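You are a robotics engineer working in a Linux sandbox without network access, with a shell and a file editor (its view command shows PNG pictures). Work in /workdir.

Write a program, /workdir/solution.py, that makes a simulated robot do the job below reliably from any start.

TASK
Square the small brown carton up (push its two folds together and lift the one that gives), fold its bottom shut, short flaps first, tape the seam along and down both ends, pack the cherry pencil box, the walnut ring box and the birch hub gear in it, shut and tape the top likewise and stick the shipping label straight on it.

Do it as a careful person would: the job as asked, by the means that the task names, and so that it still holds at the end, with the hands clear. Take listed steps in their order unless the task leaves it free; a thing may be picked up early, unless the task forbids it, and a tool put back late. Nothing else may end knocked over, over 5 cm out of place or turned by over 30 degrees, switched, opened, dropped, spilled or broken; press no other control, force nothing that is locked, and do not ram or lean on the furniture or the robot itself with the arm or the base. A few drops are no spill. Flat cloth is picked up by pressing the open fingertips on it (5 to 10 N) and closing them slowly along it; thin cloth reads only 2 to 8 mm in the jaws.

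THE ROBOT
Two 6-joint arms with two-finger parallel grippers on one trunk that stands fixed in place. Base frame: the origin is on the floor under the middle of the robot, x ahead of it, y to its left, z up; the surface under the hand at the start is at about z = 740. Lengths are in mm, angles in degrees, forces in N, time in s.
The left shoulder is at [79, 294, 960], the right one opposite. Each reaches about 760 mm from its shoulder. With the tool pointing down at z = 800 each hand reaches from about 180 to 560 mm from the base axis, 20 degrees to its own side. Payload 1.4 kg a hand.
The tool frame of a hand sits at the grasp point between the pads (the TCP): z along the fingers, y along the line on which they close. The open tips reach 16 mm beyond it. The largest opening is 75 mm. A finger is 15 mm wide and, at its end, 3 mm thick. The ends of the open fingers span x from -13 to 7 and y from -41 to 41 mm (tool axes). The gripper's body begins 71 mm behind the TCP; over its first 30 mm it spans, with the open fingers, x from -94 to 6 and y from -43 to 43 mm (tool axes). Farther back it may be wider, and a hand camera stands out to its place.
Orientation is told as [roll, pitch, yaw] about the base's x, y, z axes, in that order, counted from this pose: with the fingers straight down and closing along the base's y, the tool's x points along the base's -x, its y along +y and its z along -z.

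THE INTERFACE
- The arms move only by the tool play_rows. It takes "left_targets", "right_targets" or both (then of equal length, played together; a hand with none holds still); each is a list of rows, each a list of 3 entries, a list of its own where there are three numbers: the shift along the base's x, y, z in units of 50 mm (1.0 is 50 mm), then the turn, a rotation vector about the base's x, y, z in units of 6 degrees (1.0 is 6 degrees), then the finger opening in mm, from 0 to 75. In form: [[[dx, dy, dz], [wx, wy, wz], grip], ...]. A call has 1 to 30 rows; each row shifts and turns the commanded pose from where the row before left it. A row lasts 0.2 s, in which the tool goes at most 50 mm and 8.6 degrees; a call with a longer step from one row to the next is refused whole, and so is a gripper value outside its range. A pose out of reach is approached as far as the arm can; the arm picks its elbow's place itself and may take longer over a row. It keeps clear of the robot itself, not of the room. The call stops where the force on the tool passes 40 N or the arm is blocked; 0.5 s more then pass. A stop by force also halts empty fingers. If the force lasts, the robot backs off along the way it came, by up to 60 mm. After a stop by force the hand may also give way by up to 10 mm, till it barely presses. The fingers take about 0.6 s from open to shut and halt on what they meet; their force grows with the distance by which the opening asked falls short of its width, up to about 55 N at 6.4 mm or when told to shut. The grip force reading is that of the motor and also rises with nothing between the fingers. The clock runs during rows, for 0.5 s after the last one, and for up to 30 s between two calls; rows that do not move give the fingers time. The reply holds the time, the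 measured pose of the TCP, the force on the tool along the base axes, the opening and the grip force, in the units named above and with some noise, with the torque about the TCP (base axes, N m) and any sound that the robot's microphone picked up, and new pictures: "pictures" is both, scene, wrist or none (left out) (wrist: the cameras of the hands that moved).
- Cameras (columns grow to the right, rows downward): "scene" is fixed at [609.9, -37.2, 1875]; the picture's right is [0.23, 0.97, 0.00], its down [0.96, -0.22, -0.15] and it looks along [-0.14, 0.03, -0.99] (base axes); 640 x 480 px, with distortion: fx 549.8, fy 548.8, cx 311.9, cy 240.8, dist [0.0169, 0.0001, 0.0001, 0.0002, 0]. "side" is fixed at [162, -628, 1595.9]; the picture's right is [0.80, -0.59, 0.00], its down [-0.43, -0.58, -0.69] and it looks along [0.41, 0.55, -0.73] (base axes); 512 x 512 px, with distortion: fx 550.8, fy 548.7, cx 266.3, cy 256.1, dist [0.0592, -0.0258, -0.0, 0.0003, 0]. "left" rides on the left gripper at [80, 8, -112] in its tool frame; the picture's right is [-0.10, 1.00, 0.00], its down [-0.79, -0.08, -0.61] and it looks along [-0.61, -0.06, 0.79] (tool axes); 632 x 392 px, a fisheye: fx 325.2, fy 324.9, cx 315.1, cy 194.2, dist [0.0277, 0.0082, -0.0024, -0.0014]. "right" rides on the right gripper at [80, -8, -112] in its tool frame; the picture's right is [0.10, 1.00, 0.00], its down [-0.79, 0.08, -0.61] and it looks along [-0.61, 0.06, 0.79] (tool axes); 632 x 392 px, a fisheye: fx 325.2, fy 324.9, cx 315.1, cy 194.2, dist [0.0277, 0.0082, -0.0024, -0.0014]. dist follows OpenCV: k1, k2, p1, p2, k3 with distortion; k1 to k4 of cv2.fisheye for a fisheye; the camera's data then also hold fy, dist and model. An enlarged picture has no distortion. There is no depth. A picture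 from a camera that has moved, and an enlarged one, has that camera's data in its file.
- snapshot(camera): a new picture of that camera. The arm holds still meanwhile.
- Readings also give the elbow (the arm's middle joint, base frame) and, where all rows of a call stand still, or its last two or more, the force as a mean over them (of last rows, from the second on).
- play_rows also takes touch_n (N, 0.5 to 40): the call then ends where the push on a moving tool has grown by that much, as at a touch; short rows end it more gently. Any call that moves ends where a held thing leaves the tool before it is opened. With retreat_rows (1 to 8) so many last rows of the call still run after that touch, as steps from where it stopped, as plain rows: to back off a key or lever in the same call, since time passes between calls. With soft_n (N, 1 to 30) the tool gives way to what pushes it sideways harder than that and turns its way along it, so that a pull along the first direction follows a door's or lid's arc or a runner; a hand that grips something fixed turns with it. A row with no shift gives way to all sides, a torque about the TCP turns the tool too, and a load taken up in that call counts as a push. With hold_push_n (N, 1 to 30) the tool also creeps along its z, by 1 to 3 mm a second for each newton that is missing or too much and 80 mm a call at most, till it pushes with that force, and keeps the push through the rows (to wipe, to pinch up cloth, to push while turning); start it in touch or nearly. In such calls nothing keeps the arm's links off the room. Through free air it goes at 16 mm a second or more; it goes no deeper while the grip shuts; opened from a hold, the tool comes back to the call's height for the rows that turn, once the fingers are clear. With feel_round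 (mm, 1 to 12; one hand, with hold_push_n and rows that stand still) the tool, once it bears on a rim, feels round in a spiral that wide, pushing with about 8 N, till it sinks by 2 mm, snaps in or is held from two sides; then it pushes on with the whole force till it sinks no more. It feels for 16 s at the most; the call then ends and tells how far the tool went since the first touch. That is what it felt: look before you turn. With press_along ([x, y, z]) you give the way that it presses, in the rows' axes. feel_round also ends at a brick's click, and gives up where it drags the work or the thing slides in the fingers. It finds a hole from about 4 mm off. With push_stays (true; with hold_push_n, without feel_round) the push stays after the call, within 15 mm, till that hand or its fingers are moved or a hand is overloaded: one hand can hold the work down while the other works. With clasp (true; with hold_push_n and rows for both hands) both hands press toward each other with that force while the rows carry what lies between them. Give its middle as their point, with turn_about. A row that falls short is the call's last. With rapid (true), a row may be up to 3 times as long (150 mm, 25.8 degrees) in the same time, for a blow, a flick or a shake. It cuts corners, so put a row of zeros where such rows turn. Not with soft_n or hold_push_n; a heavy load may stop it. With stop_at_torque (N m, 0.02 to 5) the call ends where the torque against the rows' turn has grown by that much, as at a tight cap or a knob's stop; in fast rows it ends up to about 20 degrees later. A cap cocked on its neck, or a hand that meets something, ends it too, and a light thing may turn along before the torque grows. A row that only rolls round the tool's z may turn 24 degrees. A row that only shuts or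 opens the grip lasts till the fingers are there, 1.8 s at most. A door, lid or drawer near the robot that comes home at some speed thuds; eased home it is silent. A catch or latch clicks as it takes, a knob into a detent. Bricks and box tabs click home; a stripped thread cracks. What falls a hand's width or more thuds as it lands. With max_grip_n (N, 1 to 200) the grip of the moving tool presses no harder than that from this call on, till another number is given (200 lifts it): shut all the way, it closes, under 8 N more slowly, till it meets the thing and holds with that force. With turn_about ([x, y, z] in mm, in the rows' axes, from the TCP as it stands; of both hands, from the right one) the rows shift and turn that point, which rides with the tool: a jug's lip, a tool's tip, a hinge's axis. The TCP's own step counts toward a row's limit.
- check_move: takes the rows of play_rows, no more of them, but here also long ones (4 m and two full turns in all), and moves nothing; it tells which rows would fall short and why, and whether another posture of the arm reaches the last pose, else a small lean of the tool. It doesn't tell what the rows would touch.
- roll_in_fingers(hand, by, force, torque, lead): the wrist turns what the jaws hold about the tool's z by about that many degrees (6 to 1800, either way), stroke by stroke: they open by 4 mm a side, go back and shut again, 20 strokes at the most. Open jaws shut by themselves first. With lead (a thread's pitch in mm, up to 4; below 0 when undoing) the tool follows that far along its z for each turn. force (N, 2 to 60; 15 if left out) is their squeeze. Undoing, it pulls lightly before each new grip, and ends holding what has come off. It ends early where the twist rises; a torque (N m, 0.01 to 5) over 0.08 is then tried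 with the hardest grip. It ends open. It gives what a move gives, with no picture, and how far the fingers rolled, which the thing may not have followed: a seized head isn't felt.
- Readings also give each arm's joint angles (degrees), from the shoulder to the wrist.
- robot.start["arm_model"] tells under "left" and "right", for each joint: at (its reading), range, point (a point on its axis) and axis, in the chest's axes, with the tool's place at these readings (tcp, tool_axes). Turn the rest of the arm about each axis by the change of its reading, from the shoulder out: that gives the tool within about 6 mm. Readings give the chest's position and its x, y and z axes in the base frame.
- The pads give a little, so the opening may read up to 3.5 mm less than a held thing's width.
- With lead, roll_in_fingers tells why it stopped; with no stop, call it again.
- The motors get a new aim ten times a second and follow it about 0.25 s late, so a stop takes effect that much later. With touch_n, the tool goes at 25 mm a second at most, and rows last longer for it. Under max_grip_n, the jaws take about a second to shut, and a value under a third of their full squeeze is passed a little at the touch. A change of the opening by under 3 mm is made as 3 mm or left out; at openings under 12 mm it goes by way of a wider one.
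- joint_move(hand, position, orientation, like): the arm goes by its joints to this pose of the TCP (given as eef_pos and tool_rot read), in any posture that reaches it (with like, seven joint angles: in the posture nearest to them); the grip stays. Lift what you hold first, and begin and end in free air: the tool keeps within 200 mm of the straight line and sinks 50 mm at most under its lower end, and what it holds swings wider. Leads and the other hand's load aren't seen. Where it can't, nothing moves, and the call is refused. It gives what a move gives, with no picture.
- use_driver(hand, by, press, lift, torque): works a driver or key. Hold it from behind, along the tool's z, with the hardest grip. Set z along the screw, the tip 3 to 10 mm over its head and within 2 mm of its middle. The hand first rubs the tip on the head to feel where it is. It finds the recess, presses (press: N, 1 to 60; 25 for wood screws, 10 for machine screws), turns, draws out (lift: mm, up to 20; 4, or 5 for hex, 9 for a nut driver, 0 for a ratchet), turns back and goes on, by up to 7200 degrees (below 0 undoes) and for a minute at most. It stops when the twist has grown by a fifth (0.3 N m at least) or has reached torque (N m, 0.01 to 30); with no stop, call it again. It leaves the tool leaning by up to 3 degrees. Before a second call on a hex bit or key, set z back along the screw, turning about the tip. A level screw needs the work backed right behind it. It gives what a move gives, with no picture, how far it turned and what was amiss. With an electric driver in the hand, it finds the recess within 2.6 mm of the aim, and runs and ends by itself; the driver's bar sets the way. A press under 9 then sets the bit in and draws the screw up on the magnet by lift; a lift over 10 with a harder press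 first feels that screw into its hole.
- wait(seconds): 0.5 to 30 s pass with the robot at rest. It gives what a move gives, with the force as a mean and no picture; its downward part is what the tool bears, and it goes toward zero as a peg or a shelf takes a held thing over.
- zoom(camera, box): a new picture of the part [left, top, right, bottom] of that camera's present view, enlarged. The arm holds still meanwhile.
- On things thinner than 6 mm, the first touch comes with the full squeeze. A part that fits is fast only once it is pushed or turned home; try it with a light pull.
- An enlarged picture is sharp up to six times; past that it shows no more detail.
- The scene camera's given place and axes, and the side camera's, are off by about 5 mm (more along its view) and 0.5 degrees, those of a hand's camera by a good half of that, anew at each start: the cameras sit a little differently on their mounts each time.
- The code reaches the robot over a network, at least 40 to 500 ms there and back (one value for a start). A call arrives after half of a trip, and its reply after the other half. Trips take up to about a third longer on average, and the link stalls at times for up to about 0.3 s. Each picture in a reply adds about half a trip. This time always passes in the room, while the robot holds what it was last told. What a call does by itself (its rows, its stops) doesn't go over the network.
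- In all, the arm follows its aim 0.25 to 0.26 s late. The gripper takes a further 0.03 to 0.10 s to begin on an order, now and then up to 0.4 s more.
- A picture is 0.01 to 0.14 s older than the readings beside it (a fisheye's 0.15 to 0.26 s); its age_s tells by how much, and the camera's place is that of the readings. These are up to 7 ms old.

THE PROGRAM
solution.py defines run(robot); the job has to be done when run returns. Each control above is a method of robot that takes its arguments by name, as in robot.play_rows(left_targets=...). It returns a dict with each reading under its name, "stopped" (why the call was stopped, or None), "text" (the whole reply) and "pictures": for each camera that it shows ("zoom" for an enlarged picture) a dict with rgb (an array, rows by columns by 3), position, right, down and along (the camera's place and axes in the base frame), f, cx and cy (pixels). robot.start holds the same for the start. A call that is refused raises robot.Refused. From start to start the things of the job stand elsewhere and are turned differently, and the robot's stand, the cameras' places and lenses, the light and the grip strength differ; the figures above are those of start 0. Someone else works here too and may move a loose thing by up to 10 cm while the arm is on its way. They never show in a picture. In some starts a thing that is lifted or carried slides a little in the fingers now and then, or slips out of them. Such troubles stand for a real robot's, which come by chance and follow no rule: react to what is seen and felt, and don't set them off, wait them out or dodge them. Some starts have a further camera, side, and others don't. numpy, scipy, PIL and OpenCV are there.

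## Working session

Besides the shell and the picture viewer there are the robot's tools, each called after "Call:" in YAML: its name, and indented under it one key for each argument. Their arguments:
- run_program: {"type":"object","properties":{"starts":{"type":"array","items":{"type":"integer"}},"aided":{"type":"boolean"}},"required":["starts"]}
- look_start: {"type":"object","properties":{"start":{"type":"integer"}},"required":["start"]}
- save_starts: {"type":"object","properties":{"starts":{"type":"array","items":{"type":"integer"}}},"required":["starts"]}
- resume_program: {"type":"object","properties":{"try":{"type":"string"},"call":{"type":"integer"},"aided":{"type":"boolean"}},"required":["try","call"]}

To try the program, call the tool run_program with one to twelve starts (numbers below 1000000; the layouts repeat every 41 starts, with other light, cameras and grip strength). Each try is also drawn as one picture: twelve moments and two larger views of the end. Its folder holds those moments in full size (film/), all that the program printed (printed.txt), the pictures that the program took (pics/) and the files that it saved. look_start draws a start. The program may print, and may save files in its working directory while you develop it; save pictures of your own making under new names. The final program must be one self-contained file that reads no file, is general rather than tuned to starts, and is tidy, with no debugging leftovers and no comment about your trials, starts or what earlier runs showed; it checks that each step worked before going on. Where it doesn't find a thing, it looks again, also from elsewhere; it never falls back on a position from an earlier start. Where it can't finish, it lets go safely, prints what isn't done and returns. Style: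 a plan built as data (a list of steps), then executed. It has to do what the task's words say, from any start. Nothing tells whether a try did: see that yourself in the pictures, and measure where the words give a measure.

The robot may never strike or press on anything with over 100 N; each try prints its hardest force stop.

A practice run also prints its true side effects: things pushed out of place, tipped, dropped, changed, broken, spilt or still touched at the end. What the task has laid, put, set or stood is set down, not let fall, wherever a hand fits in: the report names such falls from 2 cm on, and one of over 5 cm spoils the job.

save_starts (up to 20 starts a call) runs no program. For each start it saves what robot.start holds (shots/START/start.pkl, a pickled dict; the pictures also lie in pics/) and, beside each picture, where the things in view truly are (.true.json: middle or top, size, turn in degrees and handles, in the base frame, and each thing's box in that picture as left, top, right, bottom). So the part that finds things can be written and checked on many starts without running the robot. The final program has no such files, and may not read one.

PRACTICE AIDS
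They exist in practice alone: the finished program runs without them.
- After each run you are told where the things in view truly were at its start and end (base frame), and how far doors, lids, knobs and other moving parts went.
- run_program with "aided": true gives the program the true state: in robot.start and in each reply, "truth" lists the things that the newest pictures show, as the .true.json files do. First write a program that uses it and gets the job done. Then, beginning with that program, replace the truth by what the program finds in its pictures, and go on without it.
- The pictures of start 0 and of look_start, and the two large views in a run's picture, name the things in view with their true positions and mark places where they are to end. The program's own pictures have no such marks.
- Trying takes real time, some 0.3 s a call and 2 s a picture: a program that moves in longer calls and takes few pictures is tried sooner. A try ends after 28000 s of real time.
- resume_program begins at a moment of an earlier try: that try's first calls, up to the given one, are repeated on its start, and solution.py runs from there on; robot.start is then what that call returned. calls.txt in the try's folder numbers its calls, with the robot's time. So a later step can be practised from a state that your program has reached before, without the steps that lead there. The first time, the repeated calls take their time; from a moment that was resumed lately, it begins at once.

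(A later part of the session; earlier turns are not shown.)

```bash
cd /workdir && cat src/d_box.py src/e_job.py src/f_form.py
```

```text
# ----------------------------------------------------------------------------- the carton

LENGTH, WIDTH, HEIGHT, FLAP, BOARD = 220.0, 150.0, 101.0, 76.0, 3.0
STEP = 4.0                                              # the short flaps hinge so far below the long ones
LYING, ON_FLAPS, UPRIGHT = 'lying', 'on its flaps', 'upright'
NEAR, FAR = 'near', 'far'
NUMBERS = 'x', 'y', 'yaw', 'shear', LEFT, RIGHT, NEAR, FAR


class Box:
    """The carton: its place, its heading from the left end to the right, the angle at its near left
    corner, and how far each flap on the rim is folded. Lying, its rim faces the robot."""

    def __init__(self, numbers, stance):
        self.numbers, self.stance = np.array(numbers, float), stance
        x, y, self.yaw, self.shear = self.numbers[:4]
        self.u, self.w, self.up = heading(self.yaw), heading(self.yaw + 90), Z
        if stance == LYING:
            self.w, self.up = Z, -self.w
            self.middle = vec(x, y, TABLE + BOARD + WIDTH / 2 * sin(self.shear))
        else:
            self.middle = vec(x, y, TABLE + HEIGHT / 2 + (FLAP if stance == ON_FLAPS else BOARD))
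        self.s = cos(self.shear) * self.u + sin(self.shear) * self.w

    def __getitem__(self, name):
        return self.numbers[NUMBERS.index(name)]

    def but(self, stance=None, **changes):
        return Box([changes.get(name, self[name]) for name in NUMBERS], stance or self.stance)

    def at(self, along=0, across=0, up=0):
        """A point measured from the middle of the rim."""
        return self.middle + along * self.u + across * self.w + (up + HEIGHT / 2) * self.up

    def crease(self, flap):
        """The middle of a flap's crease, the direction of the crease, and the way inward."""
        sign = 1 if flap in (LEFT, NEAR) else -1
        if flap in HANDS:
            inward = sign * np.cross(self.s, self.up)
            return self.at(-sign * LENGTH / 2, 0, -STEP) - BOARD / 2 * inward, self.s, inward
        return self.at() - sign * (WIDTH * self.s + BOARD * self.w) / 2, self.u, sign * self.w

    def plates(self):
        plates, lower = [], 0 if self.stance == UPRIGHT else FLAP
        for flap in NUMBERS[4:]:
            hinge, along, inward = self.crease(flap)
            length, height = (WIDTH, HEIGHT - 2 * STEP) if flap in HANDS else (LENGTH, HEIGHT)
            folded = cos(self[flap]) * self.up + sin(self[flap]) * inward
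            for way, size in ((-self.up, (length + 2, BOARD, height + lower)), (folded, (length - 2, BOARD, FLAP))):
                plates.append(Block(hinge + size[2] / 2 * way, size, np.c_[along, np.cross(way, along), way]))
        return plates

    def bulk(self):
        """One block round it all."""
        axes = np.c_[self.u, self.w, self.up]
        points = np.vstack([plate.corners() for plate in self.plates()]) @ axes
        return Block(axes @ (points.max(0) + points.min(0)) / 2, np.ptp(points, axis=0), axes)


def flat_box(x, y, yaw):
    return Box((x, y, yaw, 2, 0, 0, 0, 0), LYING)

# ----------------------------------------------------------------------------- the workplace

PARKED = vec(-10, -25, 110, 55, 90, 0)
WORK_YAW = -39.0                                        # the carton's heading at which both arms reach all they must


def together(*poses):
    """Waypoints by hand, from a row of poses of both hands."""
    return {hand: [pose[hand] for pose in poses] for hand in poses[0]}


def backed(at, by, grip=None):
    """The same pose, drawn back along the fingers."""
    return At(at.p - by * at.R[:, 2], at.R, at.grip if grip is None else grip, STILL)


def raised(at, by, grip=None):
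    return At(at.p + by * Z, at.R, at.grip if grip is None else grip, STILL)


def distinct(places, apart=12):
    return [place for k, place in enumerate(places) if all(norm(place - other) > apart for other in places[:k])]


class Job:
    """The robot and what it knows of the things on the table."""

    def __init__(self, rig):
        self.rig, self.eyes, self.arms = rig, rig.eyes, rig.arms
        self.move, self.left, self.right = rig.move, rig.left, rig.right
        self.table = self.box = self.opening_place = self.spot = self.label = self.held = None
        self.places, self.taken, self.packed = {}, {}, []

    def things(self, *without):
        return [block for thing, place in self.places.items() if thing not in without for block in thing.blocks(place)]

    def loose(self, *without):
        return self.things(*without) + (self.box.plates() if self.box else [])

    def walls(self):
        return [] if self.table is None else set_down(WALLS, *self.table)

    def blocks(self, *without):
        return self.loose(*without) + self.walls()

    def room(self, balls, places):
        """How far these balls, laid at each of the places, are from the things that must stay where they are."""
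        return np.min([block.gap(laid(balls, places)) for block in self.things(*ITEMS)], 0)

    def margin(self, points):
        """How far inside the table's edges these points lie."""
        top = TABLE_TOP.model(self.table)[0]
        return (top.half - np.abs((points - top.c) @ top.axes))[..., :2].min(-1)

    def ease(self, hand, poses, opening, blocks):
        """How much the arm has to spare in these poses, in its joints and all round; below 0 they will not do."""
        q = np.array([self.arms[hand].joints(at) for at in poses])
        if leeway(q).min() < 9:
            return leeway(q).min() - 9
        balls = arm_balls(hand, q, opening)
        room = [block.gap(balls).min() for block in blocks] + [(balls[:, 4:, 2] - balls[:, 4:, 3]).min() - TABLE + 8]
        return min(leeway(q).min() - 9, gap_to_trunk(balls).min() - 15, 2 * min(room) - 10)

    def go(self, **goals):
        for hand, goal in goals.items():
            self.rig.travel(hand, goal, self.blocks())

    def park(self, *hands):
        self.go(**{hand: PARKED for hand in hands if norm(self.arms[hand].q - PARKED) > 10})

    def look_from_elsewhere(self, hand, target, sights, **options):
        q, sight = self.eyes.vantage(hand, target, self.blocks(), sights, **options)
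        self.go(**{hand: q})
        sights.append(sight)
        return self.eyes.look(hand)

    def fit_box(self, views, states=({},), **spread):
        """Fits the carton's outline, in one of these states; the numbers named may be about so far from what is believed."""
        loose = dict.fromkeys(NUMBERS[4:], 1.5) if self.box.shear > 5 else {}
        spread = {'x': 12, 'y': 12, 'yaw': 5, **loose, **spread}

        def model(numbers):
            return self.box.but(**dict(zip(spread, numbers))).plates()

        guess = np.array([self.box[name] for name in spread])
        turned = [guess + a * (np.arange(len(guess)) == 2) for a in (0, -8, 8, -16, 16, -26, 26)]
        views = [view.without(self.things(PLACARD)) for view in views]
        places = distinct([guess] + [search([self.eyes.updated(view)], model, turned, grid(120, 8))[1] for view in views[:2]])
        guesses = [[state.get(name, value) for name, value in zip(spread, place)] for place in places for state in states]
        found = self.eyes.locate(views, model, guesses, list(spread.values()))
        if found is not None:
            self.box = self.box.but(**dict(zip(spread, found)))
        return found is not None

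    def fit_thing(self, views, thing):
        place = self.places[thing]
        turned = [place + (0, 0, a) for a in np.linspace(-45, 45, 13) if abs(a) <= thing.period / 2]
        views = [view.without(self.loose(thing, PLACARD)) for view in views]
        guesses = [place] + [search([self.eyes.updated(view)], thing.model, turned, grid(130, 5), thing.kind, 5)[1] for view in views]
        found = self.eyes.locate(views, thing.model, distinct(guesses, 6), (10, 10, 6), kind=thing.kind)
        if found is not None:
            self.places[thing] = found
        return found is not None

    def seek(self, name, fits, middle, size, hands, free):
        """Looks from above and from these hands until the views fit; the free hands may move for a better look."""
        views, sights = [self.eyes.look(around=middle, size=size)] + [self.eyes.look(hand) for hand in hands], []
        for hand in (*free, *free, None):
            if fits(views):
                return
            if hand:
                views = [self.look_from_elsewhere(hand, middle, sights), self.eyes.look(around=middle, size=size)]
        raise Fault(f'the {name} is not to be seen')

    def find(self, thing, *hands, free=()):
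        middle = thing.model(self.places[thing])[0].c
        self.seek(thing.name, lambda views: self.fit_thing(views, thing), middle, thing.span + 240, hands, free)
        return self.places[thing]

    def find_box(self, *hands, free=(), **spread):
        self.seek('carton', lambda views: self.fit_box(views, **spread), self.box.middle, 520, hands, free)
        return self.box

    def approach(self, poses, **spread):
        """Brings hands to their poses at the carton and looks from there; goes again if it is not where it was."""
        for _ in range(3):
            goals = poses(self.box)
            self.go(**goals)
            again = poses(self.find_box(*goals, **spread))
            if all(norm(again[hand].p - goals[hand].p) < 30 for hand in goals):
                return self.box
        raise Fault('the carton does not stay where it is')

    def study_box(self, hands=HANDS, looks=2, **spread):
        """Looks at the carton from several sides, which also tells where the hands truly are."""
        views, sights = [self.eyes.look(around=self.box.middle, size=520)], []
        for hand in hands:
            for _ in range(looks):
                views.append(self.look_from_elsewhere(hand, self.box.middle, sights))
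            self.park(hand)
        if not self.fit_box(views, **spread):
            self.find_box(free=hands, **spread)
        return self.box


# ----------------------------------------------------------------------------- picking and putting

class Hold:
    """A hand's hold on a thing: the fingertips and the tool axes, in the thing's own axes."""

    def __init__(self, hand, thing, tip, R, width=None, worth=25):
        self.hand, self.thing, self.tip, self.R, self.worth = hand, thing, vec(*tip), R, worth
        self.width = width or thing.width
        self.opening = min(75, self.width + 30)

    def at(self, place, up=0, back=0, grip=None):
        axes = turn(place[2] * Z)
        return backed(At(vec(place[0], place[1], TABLE + up) + axes @ self.tip, axes @ self.R), back, grip)

    def in_hand(self, points):
        return (points - self.tip) @ self.R + TIP

    def cargo(self):
        return np.c_[self.in_hand(self.thing.balls[:, :3]), self.thing.balls[:, 3]]

    def ease(self, job, place, blocks):
        return job.ease(self.hand, [self.at(place, *offset) for offset in ((0, 0), (25, 70))], self.opening, blocks)


def easiest(job, holds):
    """Of these holds on a thing, the easiest and the thing's place as it counts for that hold; None if none will do."""
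    thing, blocks = holds[0].thing, job.blocks(holds[0].thing)
    ways = [(hold, job.places[thing] + (0, 0, a)) for hold in holds for a in range(0, 360, thing.period)]
    ease = [min(hold.ease(job, place, blocks), hold.worth) for hold, place in ways]
    return ways[np.argmax(ease)] if max(ease) >= 0 else None


def holds_it(job, hold):
    return -5 < job.arms[hold.hand].width - hold.width < 4


def check_hold(job, hold):
    if not holds_it(job, hold):
        raise Fault(f'the {hold.thing.name} is not in the fingers')


def reach_for(job, hold):
    """Brings the open fingers round a thing, looking on the way; false if it is not where it was."""
    hand, thing = hold.hand, hold.thing
    job.go(**{hand: hold.at(job.places[thing], 25, 70, hold.opening)})
    for speed, offsets in ((15, [(25, 40), (25, 10)]), (8, [(0, 0)])):
        before, q = job.places[thing], job.arms[hand].q
        place = job.find(thing, hand, free=[hand])
        if norm(hold.at(place).p - hold.at(before).p) > 20 or abs(place[2] - before[2]) > 20:
            return False
        if norm(job.arms[hand].q - q) > 15:
            job.go(**{hand: hold.at(place, 25, 70)})
            job.move(15, **{hand: hold.at(place, 25, 10)})
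        job.move(speed, **{hand: [hold.at(place, *offset) for offset in offsets]})
        job.rig.settle(hand, within=2.5)
    return True


def pick(job, *holds):
    """Takes a thing up from the table by one of these holds."""
    thing = holds[0].thing
    for _ in range(6):
        if not (way := easiest(job, holds)):
            raise Fault(f'the {thing.name} is out of reach')
        hold, job.places[thing] = way
        if not reach_for(job, hold):
            continue
        hand, arm, place = hold.hand, job.arms[hold.hand], job.places[thing]
        job.move(rows=5, **{hand: At(grip=0)})
        job.rig.show('grip', [hand])
        if holds_it(job, hold):
            job.held, arm.load, arm.cargo = hold, (thing.weight, hold.in_hand(thing.middle)), hold.cargo()
            job.taken.setdefault(thing, []).append(job.places.pop(thing))
            job.move(15, **{hand: [hold.at(place, 30), hold.at(place, 50, 60)]})
            check_hold(job, hold)
            return hold
        job.move(rows=3, **{hand: At(grip=hold.opening)})
        job.move(20, **{hand: hold.at(place, 25, 70)})
    raise Fault(f'the {thing.name} could not be taken')


def release(job, hold, by):
    arm = job.arms[hold.hand]
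    check_hold(job, hold)
    job.held = arm.load = arm.cargo = None
    job.move(rows=2, **{hold.hand: At(push=-1 * Z)})
    job.move(rows=4, **{hold.hand: At(grip=min(75, hold.width + by), push=STILL)})


def put(job, hold, place):
    """Sets what is held down on the table."""
    hand = hold.hand
    job.arms[hand].point = TIP
    job.go(**{hand: hold.at(place, 50, 60)})
    job.move(15, **{hand: [hold.at(place, 30), hold.at(place, 15)]})
    job.move(5, **{hand: hold.at(place)})
    release(job, hold, 30)
    job.move(20, **{hand: hold.at(place, 25, 70)})
    job.places[hold.thing] = np.array(place, float)

# ----------------------------------------------------------------------------- forming the carton

FORMING = 410, 0, -75                                   # where the tube is stood to be squared


def on_flat(hand, place, point, up=0, push=STILL):
    """The shut fingertips on a point of the flat carton, leaning as far as the arm's reach asks."""
    p = vec(*place[:2], TABLE + 10 + up) + turn(place[2] * Z) @ point
    way = p - vec(60, 300 * SIDE[hand], p[2])
    return At(p, tool(yaw_of(way), np.interp(norm(way), (250, 400, 680), (-10, 12, 48))), 0, push)


def next_stroke(job):
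    """Places that bring the flat carton nearer to its goal, past the things around it; none once it is there."""
    now = job.box.numbers[:3]
    off = (job.opening_place - now) * (1, 1, 0) + wrap(job.opening_place[2] - now[2]) * Z
    room = job.room(FLAT_CARTON.balls, now)
    if (np.abs(off) < (11, 20, 6)).all():
        return []
    steps = np.array([off * LEVEL + aside + a * np.clip(off[2], -42, 42) * Z for aside in grid(90, 15) for a in np.linspace(0, 1, 7)])
    parts = np.linspace(0, 1, 7)
    least = np.min([job.room(FLAT_CARTON.balls, now + t * steps) for t in parts[1:]], 0)
    cost = norm((off - steps) * (1, 1, 4)) + 20 * np.maximum(min(room, job.room(FLAT_CARTON.balls, now + off), 15) - 2 - least, 0)
    return [now + t * steps[cost.argmin()] for t in parts]


def slide_flat(job):
    """Slides the flat carton under the fingertips of both hands to where it can be opened."""
    def touching(place, *how):
        line = heading(-90 - (places[0][2] + places[-1][2]) / 2)
        return {hand: on_flat(hand, place, -SIDE[hand] * line / np.abs(line / (145, 98, 1)).max(), *how) for hand in HANDS}

    def dragging(before, place):
        ways = {hand: at.p - touching(before)[hand].p for hand, at in touching(place).items()}
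        return {hand: At(at.p, at.R, push=4 * ways[hand] / max(norm(ways[hand]), 2) - 7 * Z) for hand, at in touching(place).items()}

    for _ in range(8):
        if not (places := next_stroke(job)):
            return
        if norm(job.approach(lambda box: touching(box.numbers[:3], 70)).numbers[:3] - places[0]) > 12:
            continue
        job.move(15, **together(touching(places[0], 15), touching(places[0])))
        job.move(rows=4, **touching(places[0], 0, -7 * Z)); job.rig.show('pressed')
        job.move(10, **together(*map(dragging, places, places[1:]))); job.rig.show('slid')
        for _ in range(2):
            lags = {hand: (at.p - job.arms[hand].now.p) * LEVEL for hand, at in touching(places[-1]).items()}
            if max(map(norm, lags.values())) > 6:
                job.move(10, **{hand: At(job.arms[hand].goal.p + np.clip(lag, -20, 20)) for hand, lag in lags.items()}); job.rig.show('more')
        job.move(rows=3, **touching(places[-1]))
        job.move(15, **touching(places[-1], 70))
        job.box = flat_box(*places[-1])
        job.park(*HANDS)
        job.find_box(*HANDS, free=HANDS)
    raise Fault('the flat carton does not follow the fingers')


def at_fold(box, hand, out, up, lean):
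    """The shut fingers beyond one fold of the flat carton, their flat side toward it."""
    inward = SIDE[hand] * box.u
    return At(box.middle * LEVEL - (186 + out) * inward + (TABLE + up) * Z, aim(tan(lean) * inward - Z, box.up), 0, STILL)


def open_flat(job):
    """Pushes the two folds together and lifts the right one, so that the carton opens into a tube."""
    lean = {LEFT: 30, RIGHT: 0}
    slide_flat(job)
    box = job.approach(lambda box: {hand: at_fold(box, hand, 20, 90, lean[hand]) for hand in HANDS})
    job.move(**{hand: at_fold(box, hand, 20, 35, lean[hand]) for hand in HANDS})
    if norm(job.find_box(*HANDS).middle - box.middle) > 20:
        raise Fault('the carton has been moved')
    box = job.box
    u, out = box.u, {LEFT: 10, RIGHT: 18}
    job.move(**{hand: at_fold(box, hand, out[hand], 14, lean[hand]) for hand in HANDS})
    job.move(6, **{hand: At(at_fold(box, hand, out[hand], -4, 0).p, push=-5 * Z) for hand in HANDS})
    for hand in HANDS:
        print('touch', hand, job.eyes.touched(hand, TABLE + 3 * sin(lean[hand])))
    job.move(8, left=At(job.left.now.p, push=10 * u - 24 * Z), right=at_fold(box, RIGHT, -4, 4, 0))
    job.move(rows=4, right=At(at_fold(box, RIGHT, -6, 4, 0).p, push=-14 * u))
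    job.rig.show('pushed')
    corner = box.middle * LEVEL + TABLE * Z + ((job.left.now.p - box.middle) @ u + LENGTH + 3) * u

    def lifting(angle, force=0, out=6):
        return At(corner + (out + WIDTH * cos(angle)) * u + (1 + WIDTH * sin(angle) - np.interp(angle, (10, 60), (0, 18))) * Z,
                  aim(-tan(np.interp(angle, (28, 70, 90), (0, 5, 20))) * u - Z, box.up), 0, -force * u)

    job.move(right=[At(push=-force * u) for force in (17, 20, 22, 22)]
             + [lifting(a, np.interp(a, (10, 16, 25, 35, 60, 75), (22, 20, 14, 10, 4, 2))) for a in (3, 5, 7, 9, 11, 13, 16, *range(20, 86, 5))])
    job.rig.show('up')
    job.move(right=[*map(lifting, (70, 55, 40, 25)), lifting(20, out=46), raised(lifting(20, out=46), 110)])
    job.move(rows=3, left=At(push=STILL))
    job.move(left=At(job.left.goal.p - 25 * u + 110 * Z))
    middle = corner - (LENGTH - WIDTH * cos(26)) / 2 * u
    job.box = box.but(x=middle[0], y=middle[1], shear=26)
    if job.find_box(*HANDS, free=HANDS, shear=10)['shear'] < 14:
        raise Fault('the carton stayed flat')


def stand_on_flaps(job):
    """Pinches the upper bottom flap of the lying tube and swings the tube onto its top flaps."""
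    def swinging(angle, way, up=0, grip=None, back=0):
        box, end = job.box, job.box.but(ON_FLAPS, **dict(zip(NUMBERS, FORMING)))
        u = heading(box.yaw + way * (end.yaw - box.yaw))
        rim = turn(-angle * u) @ np.cross(u, Z)
        hinge = (1 - way) * (box.crease(FAR)[0] - 40 * box.u) + way * (end.crease(FAR)[0] - 40 * end.u)
        hinge[2] = TABLE + (HEIGHT + FLAP) * sin(angle) + (5 + WIDTH * sin(box.shear)) * cos(angle) + up
        inward = -turn(-max(45 - angle, 0) * u) @ rim
        return At(hinge + 52 * rim - back * inward, aim(inward + tan(30) * u, -u), grip, STILL)

    job.park(RIGHT)
    job.approach(lambda box: {LEFT: swinging(0, 0, 50, 54, 22)}, shear=3)
    job.move(left=swinging(0, 0, -6, 54, 22))
    job.move(10, left=swinging(0, 0, -2, 54, -8))
    job.move(rows=5, left=swinging(0, 0, 18, 0, -4))
    job.rig.show('pinch')
    if job.left.width < 1.2:
        raise Fault('the fingers missed the bottom flap')
    job.move(20, left=[swinging(45, 0.1, 25), swinging(62, 0.6, 25), swinging(90, 1, 25)])
    job.move(8, left=swinging(90, 1, -1))
    job.move(rows=3, left=At(grip=30))
    job.move(left=backed(job.left.goal, 80))
    job.box = job.box.but(ON_FLAPS, **dict(zip(NUMBERS, FORMING)))
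    job.study_box([LEFT], 1, shear=5)


def on_diagonal(box, shear, out=0, up=0, force=0):
    """The sides of the shut fingers on the two sharp corners of the standing tube."""
    diagonal, poses = unit(LENGTH * box.u + WIDTH * box.s), {}
    ahead = cos(52) * np.cross(Z, diagonal) - sin(52) * Z
    half = np.hypot(LENGTH + WIDTH * cos(shear), WIDTH * sin(shear)) / 2
    for hand in HANDS:
        inward = SIDE[hand] * diagonal
        poses[hand] = At(box.middle - (half + 5 + out) * inward + 30 * ahead + up * Z,
                         aim(ahead + tan(17) * inward, np.cross(diagonal, -ahead)), 0, force * inward)
    return poses


def square_up(job):
    """Squeezes the long diagonal past square, so far that the tube springs back square."""
    shear = 138
    for attempt in range(4):
        box = job.approach(lambda box: on_diagonal(box, box.shear, 45, 60), shear=4)
        job.move(**on_diagonal(box, box.shear, 25))
        job.move(8, **together(on_diagonal(box, box.shear, 3),
                               *(on_diagonal(box, a, force=3) for a in np.linspace(box.shear + 15, shear, 4))))
        job.rig.show('squeezed'); job.rig.seen()
        job.move(10, **together(on_diagonal(box, 100), on_diagonal(box, 80, 25)))
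        job.move(**on_diagonal(box, 80, 45, 110))
        job.box = box.but(yaw=yaw_of(LENGTH * box.u + WIDTH * box.s) - atan2(WIDTH, LENGTH), shear=88)
        box = job.find_box(*HANDS, shear=10)
        if box.shear > 86.5:
            return
        shear += 90 - box.shear
    raise Fault('the carton does not stay square')
```

```bash
cd /workdir && cat src/g_flaps.py src/m_plan.py dev/harness.py dev/e.py
```

```text
# ----------------------------------------------------------------------------- the flaps

def pinching_short_flap(box, flap, angle=0, force=0):
    """The right hand's hold on either short flap."""
    hinge, crease, inward = box.crease(flap)
    along = cos(angle) * Z + sin(angle) * inward
    return At(hinge + 20 * crease + 46 * along, aim(tan(47 if flap == LEFT else 55) * crease - along, -crease), None, -force * Z)


def pinch(job, hand, pose, **spread):
    """Takes a flap between the fingers; pose gives the grasp for the carton as it is found."""
    job.approach(lambda box: {hand: backed(pose(box), 65, 50)}, **spread)
    job.move(15, **{hand: [backed(pose(job.box), 50), pose(job.box)]})
    job.move(rows=4, **{hand: At(grip=0)})
    job.rig.show('pinch', [hand])
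    if job.arms[hand].width < 1.2:
        job.move(20, **{hand: [At(grip=40), backed(pose(job.box), 65)]})
        raise Fault('the fingers missed the flap')


def let_go(job, hand, back=85, grip=30):
    job.move(rows=3, **{hand: At(grip=grip, push=STILL)})
    job.move(20, **{hand: backed(job.arms[hand].goal, back)})


def take_short_flap(job, flap):
    """Pinches a short flap and carries the carton by it to its place of work."""
    job.park(LEFT)
    pinch(job, RIGHT, lambda box: pinching_short_flap(box, flap, box[flap]), shear=3, right=5)
    start, job.box = job.box, job.box.but(x=job.spot[0], y=job.spot[1], yaw=WORK_YAW)
    lift = (start.stance == ON_FLAPS) * 6
    job.move(10, 3, right=[raised(pinching_short_flap(box, flap, -lift), 2 * lift + 1) for box in (start, job.box)])
    job.rig.seen()
    job.move(6, 3, right=pinching_short_flap(job.box, flap))


def shift_box(job):
    """Brings the open carton to its place of work, unless it is there."""
    if job.box[RIGHT] < 35 and (np.abs(job.box.numbers[:3] - (*job.spot, WORK_YAW - 2)) > (20, 22, 7)).any():
        take_short_flap(job, RIGHT)
        let_go(job, RIGHT)
        job.find_box(RIGHT, free=[RIGHT], shear=3, right=5)


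def crease_short_flap(job, flap):
    """Breaks a short flap's stiff crease by bending it in the fingers."""
    take_short_flap(job, flap)
    job.move(8, 4, right=[pinching_short_flap(job.box, flap, a, force=2) for a in (10, 25, 40, 58)])
    job.rig.seen()
    job.move(8, 6, right=[pinching_short_flap(job.box, flap, a, force=1) for a in (40, 27, 22)])
    let_go(job, RIGHT)
    job.box = job.box.but(**{flap: 24})


def on_flap(box, flap, angle, radius, R, force=0, along=0):
    """The shut fingertips on the outside of a flap that is folded by this angle."""
    hinge, crease, inward = box.crease(flap)
    way, outside = sin(angle) * inward + cos(angle) * Z, sin(angle) * Z - cos(angle) * inward
    thick = BOARD / 2 + np.abs(outside @ R) @ vec(7.5, 3, 0)
    return At(hinge + along * crease + radius * way + thick * outside, R, 0, -force * outside)


def on_short_flap(box, hand, angle, force=0, radius=None):
    inward = box.crease(hand)[2]
    if hand == LEFT:
        lean, tilt = np.interp(angle, (0, 60, 90, 120, 150), (25, 35, 35, 28, 15)), np.interp(angle, (0, 45, 120), (20, 12, 4))
        along, camera = 0, -inward
    else:
        lean, tilt = np.interp(angle, (0, 60, 90), (12, 20, 28)), np.interp(angle, (0, 45, 90), (35, 28, 27))
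        along, camera = np.interp(angle, (45, 90), (0, 10)), -inward - tan(np.interp(angle, (0, 90), (38, 60))) * box.w
    return on_flap(box, hand, angle, radius or np.interp(angle, (30, 90), (68, 59 + 3 * SIDE[hand])),
                   aim(tan(lean) * inward + tan(tilt) * box.w - Z, camera), force, along)


def fold_short_flaps(job):
    """Pushes both short flaps in; the left is bent so far that it stays, the right hand keeps the right one down."""
    def pushing(angle, force=0, radius=None):
        return {hand: on_short_flap(job.box, hand, min(angle, end), force, radius)
                for hand, end in ((LEFT, 180), (RIGHT, 92))}

    if job.box[FAR] > 18:
        return
    start = min(job.box[LEFT], job.box[RIGHT])
    job.approach(lambda box: dict(reversed(pushing(start - 25, 0, 125).items())), shear=3, left=5, right=5)
    job.move(15, **together(pushing(start - 28, 0, 72), pushing(start - 12)))
    job.move(8, **together(*(pushing(a, np.interp(a - start, (0, 25), (0.5, 4.2))) for a in np.linspace(start, 92, 6))))
    job.rig.show('92'); job.rig.seen()
    job.move(8, **together(*(pushing(a, 4) for a in (110, 130, 156))))
    job.rig.show('156'); job.rig.seen()
    job.move(10, **together(pushing(130, 3), pushing(110, 2.5), pushing(92, 2.5)))
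    job.move(15, left=[on_short_flap(job.box, LEFT, 60), on_short_flap(job.box, LEFT, 25, 0, 130)])
    job.box = job.box.but(left=88, right=90)


def pinching_far_flap(box, angle=0, moment=0):
    along = cos(angle) * Z - sin(angle) * box.w
    return At(box.crease(FAR)[0] - 87 * box.u + 48 * along, aim(tan(64) * box.u - along, -along), None,
              -4 * moment * Z, moment * box.u)


def on_near_flap(box, angle, force=0, radius=None):
    R = aim(tan(np.interp(angle, (0, 90), (33, 40))) * box.w - tan(np.interp(angle, (0, 90), (18, 28))) * box.u - Z, -box.w)
    return on_flap(box, NEAR, angle, radius or np.interp(angle, (50, 90), (68, 60)), R, force, np.interp(angle, (40, 90), (0, 15)))


def on_far_flap(box, angle, force=0, radius=None, grip=26):
    """The left hand's farther finger on the far flap; at the end the nearer one is on the near flap."""
    at = on_flap(box, FAR, angle, radius or np.interp(angle, (40, 90), (66, 62)), aim(tan(38) * box.u - Z, -box.u), force, -30)
    return At(at.p - (grip / 2 + np.interp(angle, (60, 90), (3, 1.5))) * box.w, at.R, grip, at.push)


def against_each_other(box, near, far):
    """The right hand pushes the near flap, and the left, which holds the far one, pushes back."""
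    at, hold = on_near_flap(box, near, np.interp(near, (0, 25), (1, 6.5))), pinching_far_flap(box, far, 0.3)
    return {RIGHT: at, LEFT: At(hold.p, hold.R, None, hold.push[:3] - at.push[:3] * LEVEL,
                                hold.push[3:] - np.cross(at.p - hold.p, at.push[:3]) * Z / 1000)}


def trap_short_flaps(job):
    """The left hand bends the far flap over the short ones, which frees the right hand."""
    pinch(job, LEFT, lambda box: pinching_far_flap(box, box[FAR]), shear=3, far=4)
    box = job.box
    if box[FAR] < 18:
        job.move(8, 4, left=[pinching_far_flap(box, a, m) for a, m in ((10, 0.12), (20, 0.2), (32, 0.25), (44, 0.3))])
        job.move(10, right=raised(job.right.goal, 12))
        job.move(right=on_flap(box, RIGHT, 15, 110, on_short_flap(box, RIGHT, 15).R, along=-20))
    job.move(8, 4, left=pinching_far_flap(box, 63, 0.3))
    job.rig.show('far'); job.rig.seen()
    job.box = box.but(far=62, right=88)


def fold_near_flap(job):
    start = max(job.box[NEAR], 0)
    job.go(right=on_near_flap(job.box, start - 20, 0, 125))
    box = job.find_box(RIGHT, x=6, y=6, yaw=3, shear=3, near=4, far=6)
    job.move(15, right=on_near_flap(box, start - 14, 0, 68))
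    for angles in np.split(np.linspace(start, 93, 9), (3, 5)):
        job.move(8, **together(*(against_each_other(box, a, np.interp(a, (35, 62), (63, 44))) for a in angles)))
        job.rig.show(f'near {angles[-1]}'); job.rig.seen()
        if norm(job.right.now.p - job.right.goal.p) > 25:
            raise Fault('the near flap does not give')


def hold_long_flaps(job):
    """The left hand leaves the far flap, pushes it shut from outside and ends with a finger on either long flap."""
    job.move(rows=3, right=At(on_near_flap(job.box, 90).p, push=-15 * Z), left=At(push=job.left.push * 0.7))
    job.move(8, left=pinching_far_flap(job.box, 30, 0.05))
    let_go(job, LEFT, 70)
    job.box = job.box.but(near=90, right=90, left=90, far=30)
    job.go(left=on_far_flap(job.box, 0, 0, 135))
    box = job.find_box(LEFT, states=({}, {NEAR: 15}), shear=2, far=10, near=4)
    if box[NEAR] < 70:
        raise Fault('the near flap is not shut')
    job.move(rows=3, right=At(on_near_flap(box, 90).p, push=-15 * Z))
    job.move(15, left=[on_far_flap(box, box[FAR] - 22, 0, 100), on_far_flap(box, box[FAR] - 16)])
    for angles in np.split(np.linspace(box[FAR], 88, 6), 2):
        job.move(8, left=[on_far_flap(box, a, np.interp(a - box[FAR], (0, 20), (1, 6))) for a in angles])
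        job.rig.show(f'far {angles[-1]}'); job.rig.seen()
    job.move(rows=5, left=on_far_flap(box, 90, 19), right=At(push=-4 * Z))
    job.move(15, right=backed(job.right.goal, 60))
    job.box = box.but(far=90)
    box = job.find_box(RIGHT, states=({}, {NEAR: 45}, {FAR: 45}), shear=2, far=3, near=3)
    job.rig.show('held')
    if min(box[NEAR], box[FAR]) < 75:
        raise Fault('the left hand does not hold both long flaps')

# ----------------------------------------------------------------------------- the plan

def choose_places(job):
    """Within what the arms can reach, where to open the carton and where to shut it, clear of the things that stay."""
    def roomiest(balls, liked, xs, ys, dislike):
        places = np.array([(x, y, liked[2]) for x in xs for y in ys], float)
        return places[np.argmax(np.minimum(job.room(np.array(balls), places), 35) - norm((places - liked) * dislike))]

    fingers = [(x, y, z, r) for x in (-205, 205) for y, z, r in ((0, 15, 15), (20, 55, 25), (50, 110, 45))]
    job.opening_place = roomiest([*FLAT_CARTON.balls, *fingers], (435, job.box['y'], -90), range(410, 451, 5), range(-100, 41, 10), (0.3, 0.05, 0))
    corners = [(x, y, z, 3) for x in (-113, 113) for y in (-78, -40, 0, 40, 78) for z in (3, 70)]
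    gun = [(147, y, 54, 14) for y in (-20, 20)] + [(206, 0, 160, 60)]
    job.spot = roomiest(corners + gun, (432, -55, WORK_YAW), range(402, 443, 5), range(-75, -34, 5), (0.4, 0.4, 0))[:2]


class Step:
    """Actions that are tried again from the first if one of them fails."""

    def __init__(self, text, *actions, tries=3):
        self.text, self.actions, self.tries = text, actions, tries


def shutting(end):
    return [Step(f'fold the {end} shut, short flaps first, and take the tape gun',
                 shift_box, fold_short_flaps, trap_short_flaps, fold_near_flap, hold_long_flaps, take_gun),
            Step(f"tape the {end}'s seam along and down both ends", tape_right_end, tape_left_end, tries=1),
            Step('lay the tape gun down', lay_gun_down)]


PLAN = [Step('find the table', find_table),
        Step('find the things on it', survey),
        Step('choose the places of work', choose_places, Job.study_box),
        Step('move the goods out of the way', make_room),
        Step('open the flat carton', open_flat, tries=5),
        Step('stand it bottom up', stand_on_flaps),
        Step('square it up', square_up),
        *(Step(f'crease the {flap} short flap', partial(crease_short_flap, flap=flap)) for flap in (RIGHT, LEFT)),
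        Step('turn the tape gun for the taping', turn_gun),
        *shutting('bottom'),
        Step('turn the carton over', turn_over, tries=1),
        *(Step(f'pack the {thing.name}', partial(pack, thing=thing)) for thing in PACKING),
        *shutting('top'),
        Step('put the tape gun back', return_gun),
        Step('stick the label on', stick_label),
        Step('press the label down', press_label)]

LET_GO = [dict(zip(NUMBERS[4:], angles)) for angles in            # how the flaps come to rest when the shutting is broken off
          ((24, 24, 0, 0), (55, 55, 0, 0), (88, 55, 0, 0), (88, 86, 0, 30), (88, 88, 25, 33), (88, 88, 48, 33), (88, 88, 48, 48))]


def back_off(job, hand):
    """Lets go and draws the hand clear; what it carries is put back."""
    arm = job.arms[hand]
    job.move(rows=3, **{hand: At(arm.now.p, push=STILL)})
    if job.held and job.held.hand == hand and holds_it(job, job.held):
        job.move(10, **{hand: raised(arm.goal, np.clip(TABLE + 200 - arm.goal.p[2], 20, 190))})
        put(job, job.held, job.taken[job.held.thing][-1])
    arm.point, arm.load, arm.cargo = TIP, None, None
    if job.rig.gap(hand, arm.q, arm.grip, job.loose()) < 30:
        job.move(rows=3, **{hand: At(grip=min(75, arm.width + 25 * (arm.width > 1.2)))})
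        ways = [raised(backed(arm.goal, back), up) for back, up in ((60, 0), (45, 25), (25, 50), (0, 60))]
        spare = [min(arm.leeway(at), job.rig.gap(hand, arm.joints(at), arm.grip, []) - 20, 0) for at in ways]
        job.move(15, **{hand: ways[np.argmax(spare)]})


def let_go_of_all(job):
    """Frees and parks both hands, as far as that can be done."""
    for action in (back_off, Job.park):
        for hand in (RIGHT, LEFT):
            try:
                action(job, hand)
            except Fault as fault:
                print(f'The {hand} hand is not clear: {fault}.')
    job.held = None


def look_again(job):
    for thing in job.taken:
        if thing not in job.places and thing not in job.packed:
            discover(job, thing, look_round(job, {}), {})
    if job.box and job.box.shear > 70 and job.box[RIGHT] > 10:
        job.study_box(looks=1, states=[{}, *LET_GO], shear=4, **dict.fromkeys(NUMBERS[4:], 8))
    elif job.box:
        job.find_box(free=HANDS, shear=5)


def carry_out(job, step):
    for attempt in range(step.tries):
        try:
            if attempt:
                look_again(job)
            for action in step.actions:
                action(job)
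            return True
        except Fault as fault:
            print(f'Could not {step.text}: {fault}.')
            let_go_of_all(job)
    return False


def run(robot):
    job = Job(Rig(robot))
    for done, step in enumerate(PLAN):
        if not carry_out(job, step):
            print('Not done: ' + '; '.join(step.text for step in PLAN[done:]) + '.')
            return
    print('The carton is packed, taped and labelled.')
# ---- dev harness
import pickle, json, traceback, sys
np.set_printoptions(precision=1, suppress=True, linewidth=220, formatter={"float_kind": lambda v: f"{v:.1f}".replace(".0", "")})
_log = open('log.txt', 'a') if __name__ == '<run_path>' else None
_print = print
def print(*a): _print(*a, file=_log, flush=True)
def dproject(c, P):
    d = P - c['position']; return np.stack([c['cx'] + c['f'] * (d @ c['right']) / (d @ c['along']), c['cy'] + c['f'] * (d @ c['down']) / (d @ c['along'])], -1)
THINGS = {t.name: t for t in (*ITEMS, LABEL, GUN, PLACARD, FLAT_CARTON)}
def _enc(o):
    if isinstance(o, Thing): return '@' + o.name
    if type(o).__module__ in ('<run_path>', '__main__', __name__) and hasattr(o, '__dict__') and not callable(o): return ('__obj__', type(o).__name__, _enc(o.__dict__))
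    if isinstance(o, dict): return {_enc(k): _enc(v) for k, v in o.items()}
    if isinstance(o, list): return [_enc(v) for v in o]
    return o
def _dec(o):
    if isinstance(o, str) and o[:1] == '@': return THINGS[o[1:]]
    if isinstance(o, tuple) and len(o) == 3 and isinstance(o[0], str) and o[0] == '__obj__':
        x = object.__new__(globals()[o[1]]); x.__dict__.update(_dec(o[2])); return x
    if isinstance(o, dict): return {_dec(k): _dec(v) for k, v in o.items()}
    if isinstance(o, list): return [_dec(v) for v in o]
    return o
def load_states(run):
    import os
    if os.path.exists(f'/workdir/runs/{run}/states.pkl'): return pickle.load(open(f'/workdir/runs/{run}/states.pkl', 'rb'))
    st = {}
    with open(f'/workdir/runs/{run}/states.log', 'rb') as f:
        while f.peek(1): st.update(pickle.load(f))
    return st
class DevRig(Rig):
    def __init__(s, robot, resume=None):
        if resume: robot.start['pictures'] = load_states(resume[0]).get(-2) or pickle.load(open(f'/workdir/shots/{resume[0].split("start")[1]}/start.pkl', 'rb'))['pictures']
        for h in HANDS:
            for k, v in (('_tool_rot', [0, 0, 0]), ('_eef_pos', [400, 300 * SIDE[h], 900]), ('_width', 0), ('_contact_force', [0, 0, 0])): robot.start.setdefault(h + k, v)
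        Rig.__init__(s, robot); s.n = 0; s.mem = {}; s.states = {}; s.written = set()
        if resume:
            st = load_states(resume[0]); s.states = {k: v for k, v in st.items() if k <= resume[1]}
            d = _dec(pickle.loads(st[resume[1]])); s.arms, s.mem, s.n = d['arms'], d['mem'], resume[1]; s.left, s.right = s.arms[LEFT], s.arms[RIGHT]; s.dcams = st[-1]; s.eyes.scene_error, s.eyes.doubt = d['eyes']; [a.__dict__.setdefault('trim', np.zeros(6)) for a in s.arms.values()]
        else: s.states[-2] = {'scene': robot.start['pictures']['scene']}; s.dcams = s.states[-1] = {k: {**robot.start['pictures'][k], 'rgb': robot.start['pictures'][k]['rgb'].shape} for k in ('scene', 'side') if k in robot.start['pictures']}
    def keep(s):
        if hasattr(s, 'job'): s.mem['job'] = {k: v for k, v in s.job.__dict__.items() if k not in ('rig', 'eyes', 'arms', 'move', 'left', 'right')}
        s.states[s.n] = pickle.dumps(_enc(dict(arms=s.arms, mem=s.mem, eyes=(s.eyes.scene_error, s.eyes.doubt))))
        with open('states.log', 'ab') as f: pickle.dump({k: v for k, v in s.states.items() if k == s.n or k not in s.written}, f); s.written = set(s.states)
    def call(s, control, **a):
        r = Rig.call(s, control, **a); s.n += 1
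        if control == 'play_rows':
            x = [l for l in r['text'].splitlines() if not l.startswith(('clock', 'left_', 'right_', 'chest')) and 'joints allow' not in l and 'stops so far' not in l and 'picture' not in l]
            if x or r['stopped']: print(f'   [{s.n}] >>', str(x)[:170])
        s.keep(); return r
    def show(s, tag='', hands=HANDS):
        if not getattr(s, 'verbose', False): return
        t = f"[{s.n}] {tag} t={s.reply.get('clock')}"
        for h in hands:
            a = s.arms[h]; t += f"\n    {h[0]} p={a.now.p} e={a.now.p-a.goal.p} er={turn_of(a.now.R@a.goal.R.T)} F={a.force} w={a.width} q={np.round(a.q).astype(int)}"
        print(t); s.keep()
    def dsave(s, name, p):
        cv2.imwrite(f'v{s.n:03d}_{name}.png', p['rgb'][:, :, ::-1])
        pickle.dump(dict(cam={k: v for k, v in p.items() if k != 'rgb'}, truth=s.reply.get('truth'), arms=_enc(s.arms)), open(f'v{s.n:03d}_{name}.pkl', 'wb'))
    def dlook(s, cam, P, size, name):
        if cam in HANDS: s.dsave(name, s.call('snapshot', camera=cam)['pictures'][cam]); return
        if cam not in s.dcams: cam = 'scene'
        c = s.dcams[cam]; u = dproject(c, np.asarray(P, float)); h, w = c['rgb'][:2]
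        k = size / 2 * c['f'] / norm(P - np.array(c['position'])); kx = k * w / h
        s.dsave(name, s.call('zoom', camera=cam, box=[int(b) for b in (max(0, u[0] - kx), max(0, u[1] - k), min(w, u[0] + kx), min(h, u[1] + k))])['pictures']['zoom'])
    def oracle(s, **paths):
        import re
        rows = {}
        for h, path in paths.items():
            a = copy.copy(s.arms[h]); last = a.sent; rows[h + '_targets'] = []
            for at in path:
                p, R = a.command(At(grip=0, push=STILL).after(a.goal).after(a.goal) if at is None else at.after(a.goal)); rows[h + '_targets'].append([((p - last[0]) / 50).tolist(), (turn_of(R @ last[1].T) / 6).tolist(), float(a.grip)]); last = p, R
        if 'DRY' in globals(): return ''
        t = s.robot.check_move(**rows)['text']; m = re.findall(r'(\w)\w+ hand would fall short: row (\d+).*?: (.*?); short by ([\d.]+)', t)
        return ' '.join(f'{h}{k}{"A" if "other arm" in w else "B" if "body" in w else "J"}' for h, k, w, d in m) or ('ok' if 'every row' in t else t[:60])
    def truth(s):
        t = s.reply.get('truth') or []
        if isinstance(t, dict): t = t['things']
        return {x['name'].replace('small brown carton ', ''): x for x in t}
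    def carton(s):
        T = s.truth(); o = ''
        if 'small brown carton' in T:
            x = T['small brown carton']; o += f"C {x['centre']} yaw {x['yaw']} tilt {x['tilt']} "
        o += ' '.join(f"{''.join(w[0] for w in k.split())}={x['now']:.0f}" for k, x in sorted(T.items(), key=lambda kv: kv[0].split()[1:]+kv[0].split()[:1]) if 'now' in x)
        print('   ', o)
    def seen(s):
        if 'DRY' in globals(): return
        s.call('snapshot', camera='scene'); s.carton()
    def sketch(s, views, blocks, name, others=()):
        for k, v in enumerate(views):
            v = s.eyes.updated(v); im = np.ascontiguousarray(v.rgb[:, :, ::-1].astype(np.uint8))
            for p in outline(v, blocks)[2]: cv2.circle(im, tuple(int(round(c * 8)) for c in p), 9, (0, 255, 0), -1, cv2.LINE_AA, 3)
            cv2.imwrite(f'v{s.n:03d}_{name}{k}.png', im)
class DevJob(Job):
    def __init__(s, robot, resume=None):
        rig = DevRig(robot, resume); Job.__init__(s, rig); s.sk = True
        s.__dict__.update(rig.mem.get('job', {})); rig.job = s
    def fit_box(s, views, **spread):
        if 'DRY' in globals(): return True
        pickle.dump(_enc(dict(views=[dict(v.__dict__, rgb=v.rgb.astype(np.uint8), images={}) for v in views], box=s.box, spread=spread, arms=s.arms, eyes=(s.eyes.scene_error, s.eyes.doubt), truth=s.rig.truth())), open(f'f{s.rig.n:03d}.pkl', 'wb'))
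        b0 = s.box; e0 = {h: a.now.p for h, a in s.arms.items()}; ok = Job.fit_box(s, views, **spread); z, cov, cnt = s.eyes.last
        T = s.rig.truth(); x = T.get('small brown carton'); t = ''
        if x:
            f = s.box.crease(NEAR)[0] - 50.5 * s.box.up
            if s.box.stance == UPRIGHT: f = s.box.crease(FAR)[0] - 50.5 * Z
            t = f"err {f - x['centre']} {wrap(s.box.yaw - x['yaw'], 180):.1f}"
        print(f"[{s.rig.n}] fit {ok} {s.box.numbers} d={(s.box.numbers - b0.numbers)[:4]} cnt={cnt.tolist()} |s|={norm(z[len(spread) + 3:]):.1f} {t}"); s.rig.carton()
        if s.sk: s.rig.sketch(views, s.box.plates(), 'fit')
        s.rig.keep(); return ok
    def where(job, n): job.rig.rest(); box=job.box; A=np.c_[box.u,box.w,Z]; print(f'[{job.rig.n}]',n,(job.right.now.p-box.at())@A,'er',turn_of(job.right.now.R@job.right.goal.R.T)@A,'F',job.right.force@A); job.rig.keep()
    def see(job, n, al=90, up=-10): job.where(n); job.rig.dlook('side', job.box.at(al,0,up), 260, n)
    def fit_thing(s, views, thing):
        if 'DRY' in globals(): return True
        pickle.dump(_enc(dict(views=[dict(v.__dict__, rgb=v.rgb.astype(np.uint8), images={}) for v in views], place=s.places[thing], thing=thing.name, arms=s.arms, eyes=(s.eyes.scene_error, s.eyes.doubt), truth=s.rig.truth())), open(f't{s.rig.n:03d}.pkl', 'wb'))
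        p0 = s.places[thing]; ok = Job.fit_thing(s, views, thing); z, cov, cnt = s.eyes.last; p = s.places[thing]
        t = [f"true {x['centre']} {x['yaw']}" for k, x in s.rig.truth().items() if thing.name in k and 'feeder' not in k]
        print(f"[{s.rig.n}] {thing.name} {ok} {p} d={p - p0} cnt={cnt.tolist()} |s|={norm(z[3:]):.1f}", *t)
        if s.sk: s.rig.sketch(views, thing.model(p), 'fit')
        s.rig.keep(); return ok
if 'DRY' in globals(): Eyes.look = lambda s, *a, **k: None; Rig.rest = lambda s: None
def run(robot):
    try: exp(robot)
    except Exception: print(traceback.format_exc()[-1200:])
def drive(robot, resume=None, first=None, last=None, verbose=True):
    j = DevJob(robot, resume); j.rig.verbose = verbose; j.sk = False
    if first is None: first = getattr(j, 'step', 0)
    for k, step in list(enumerate(PLAN))[first:last]:
        j.step = k; j.rig.keep(); print(f'== [{j.rig.n}] {k} {step.text} t={j.rig.reply.get("clock")}')
        if not carry_out(j, step): print('== GAVE UP'); break
    else: j.step = k + 1; j.rig.keep(); print(f'== [{j.rig.n}] END t={j.rig.reply.get("clock")}')
    return j
def which(robot, *cands):
    import re
    t = robot.start.get('clock')
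    if t is None: t = float(re.search(r'clock:? *([\d.]+)', robot.start['text']).group(1))
    def at(c): return float([l for l in open(f'/workdir/runs/{c[0]}/calls.txt') if l.split()[0] == str(c[1])][0].split()[1])
    return min(cands, key=lambda c: abs(at(c) - t))
def step_of(text, k=0): return [i for i, s in enumerate(PLAN) if text in s.text][k]
def exp(robot):
    drive(robot)
```

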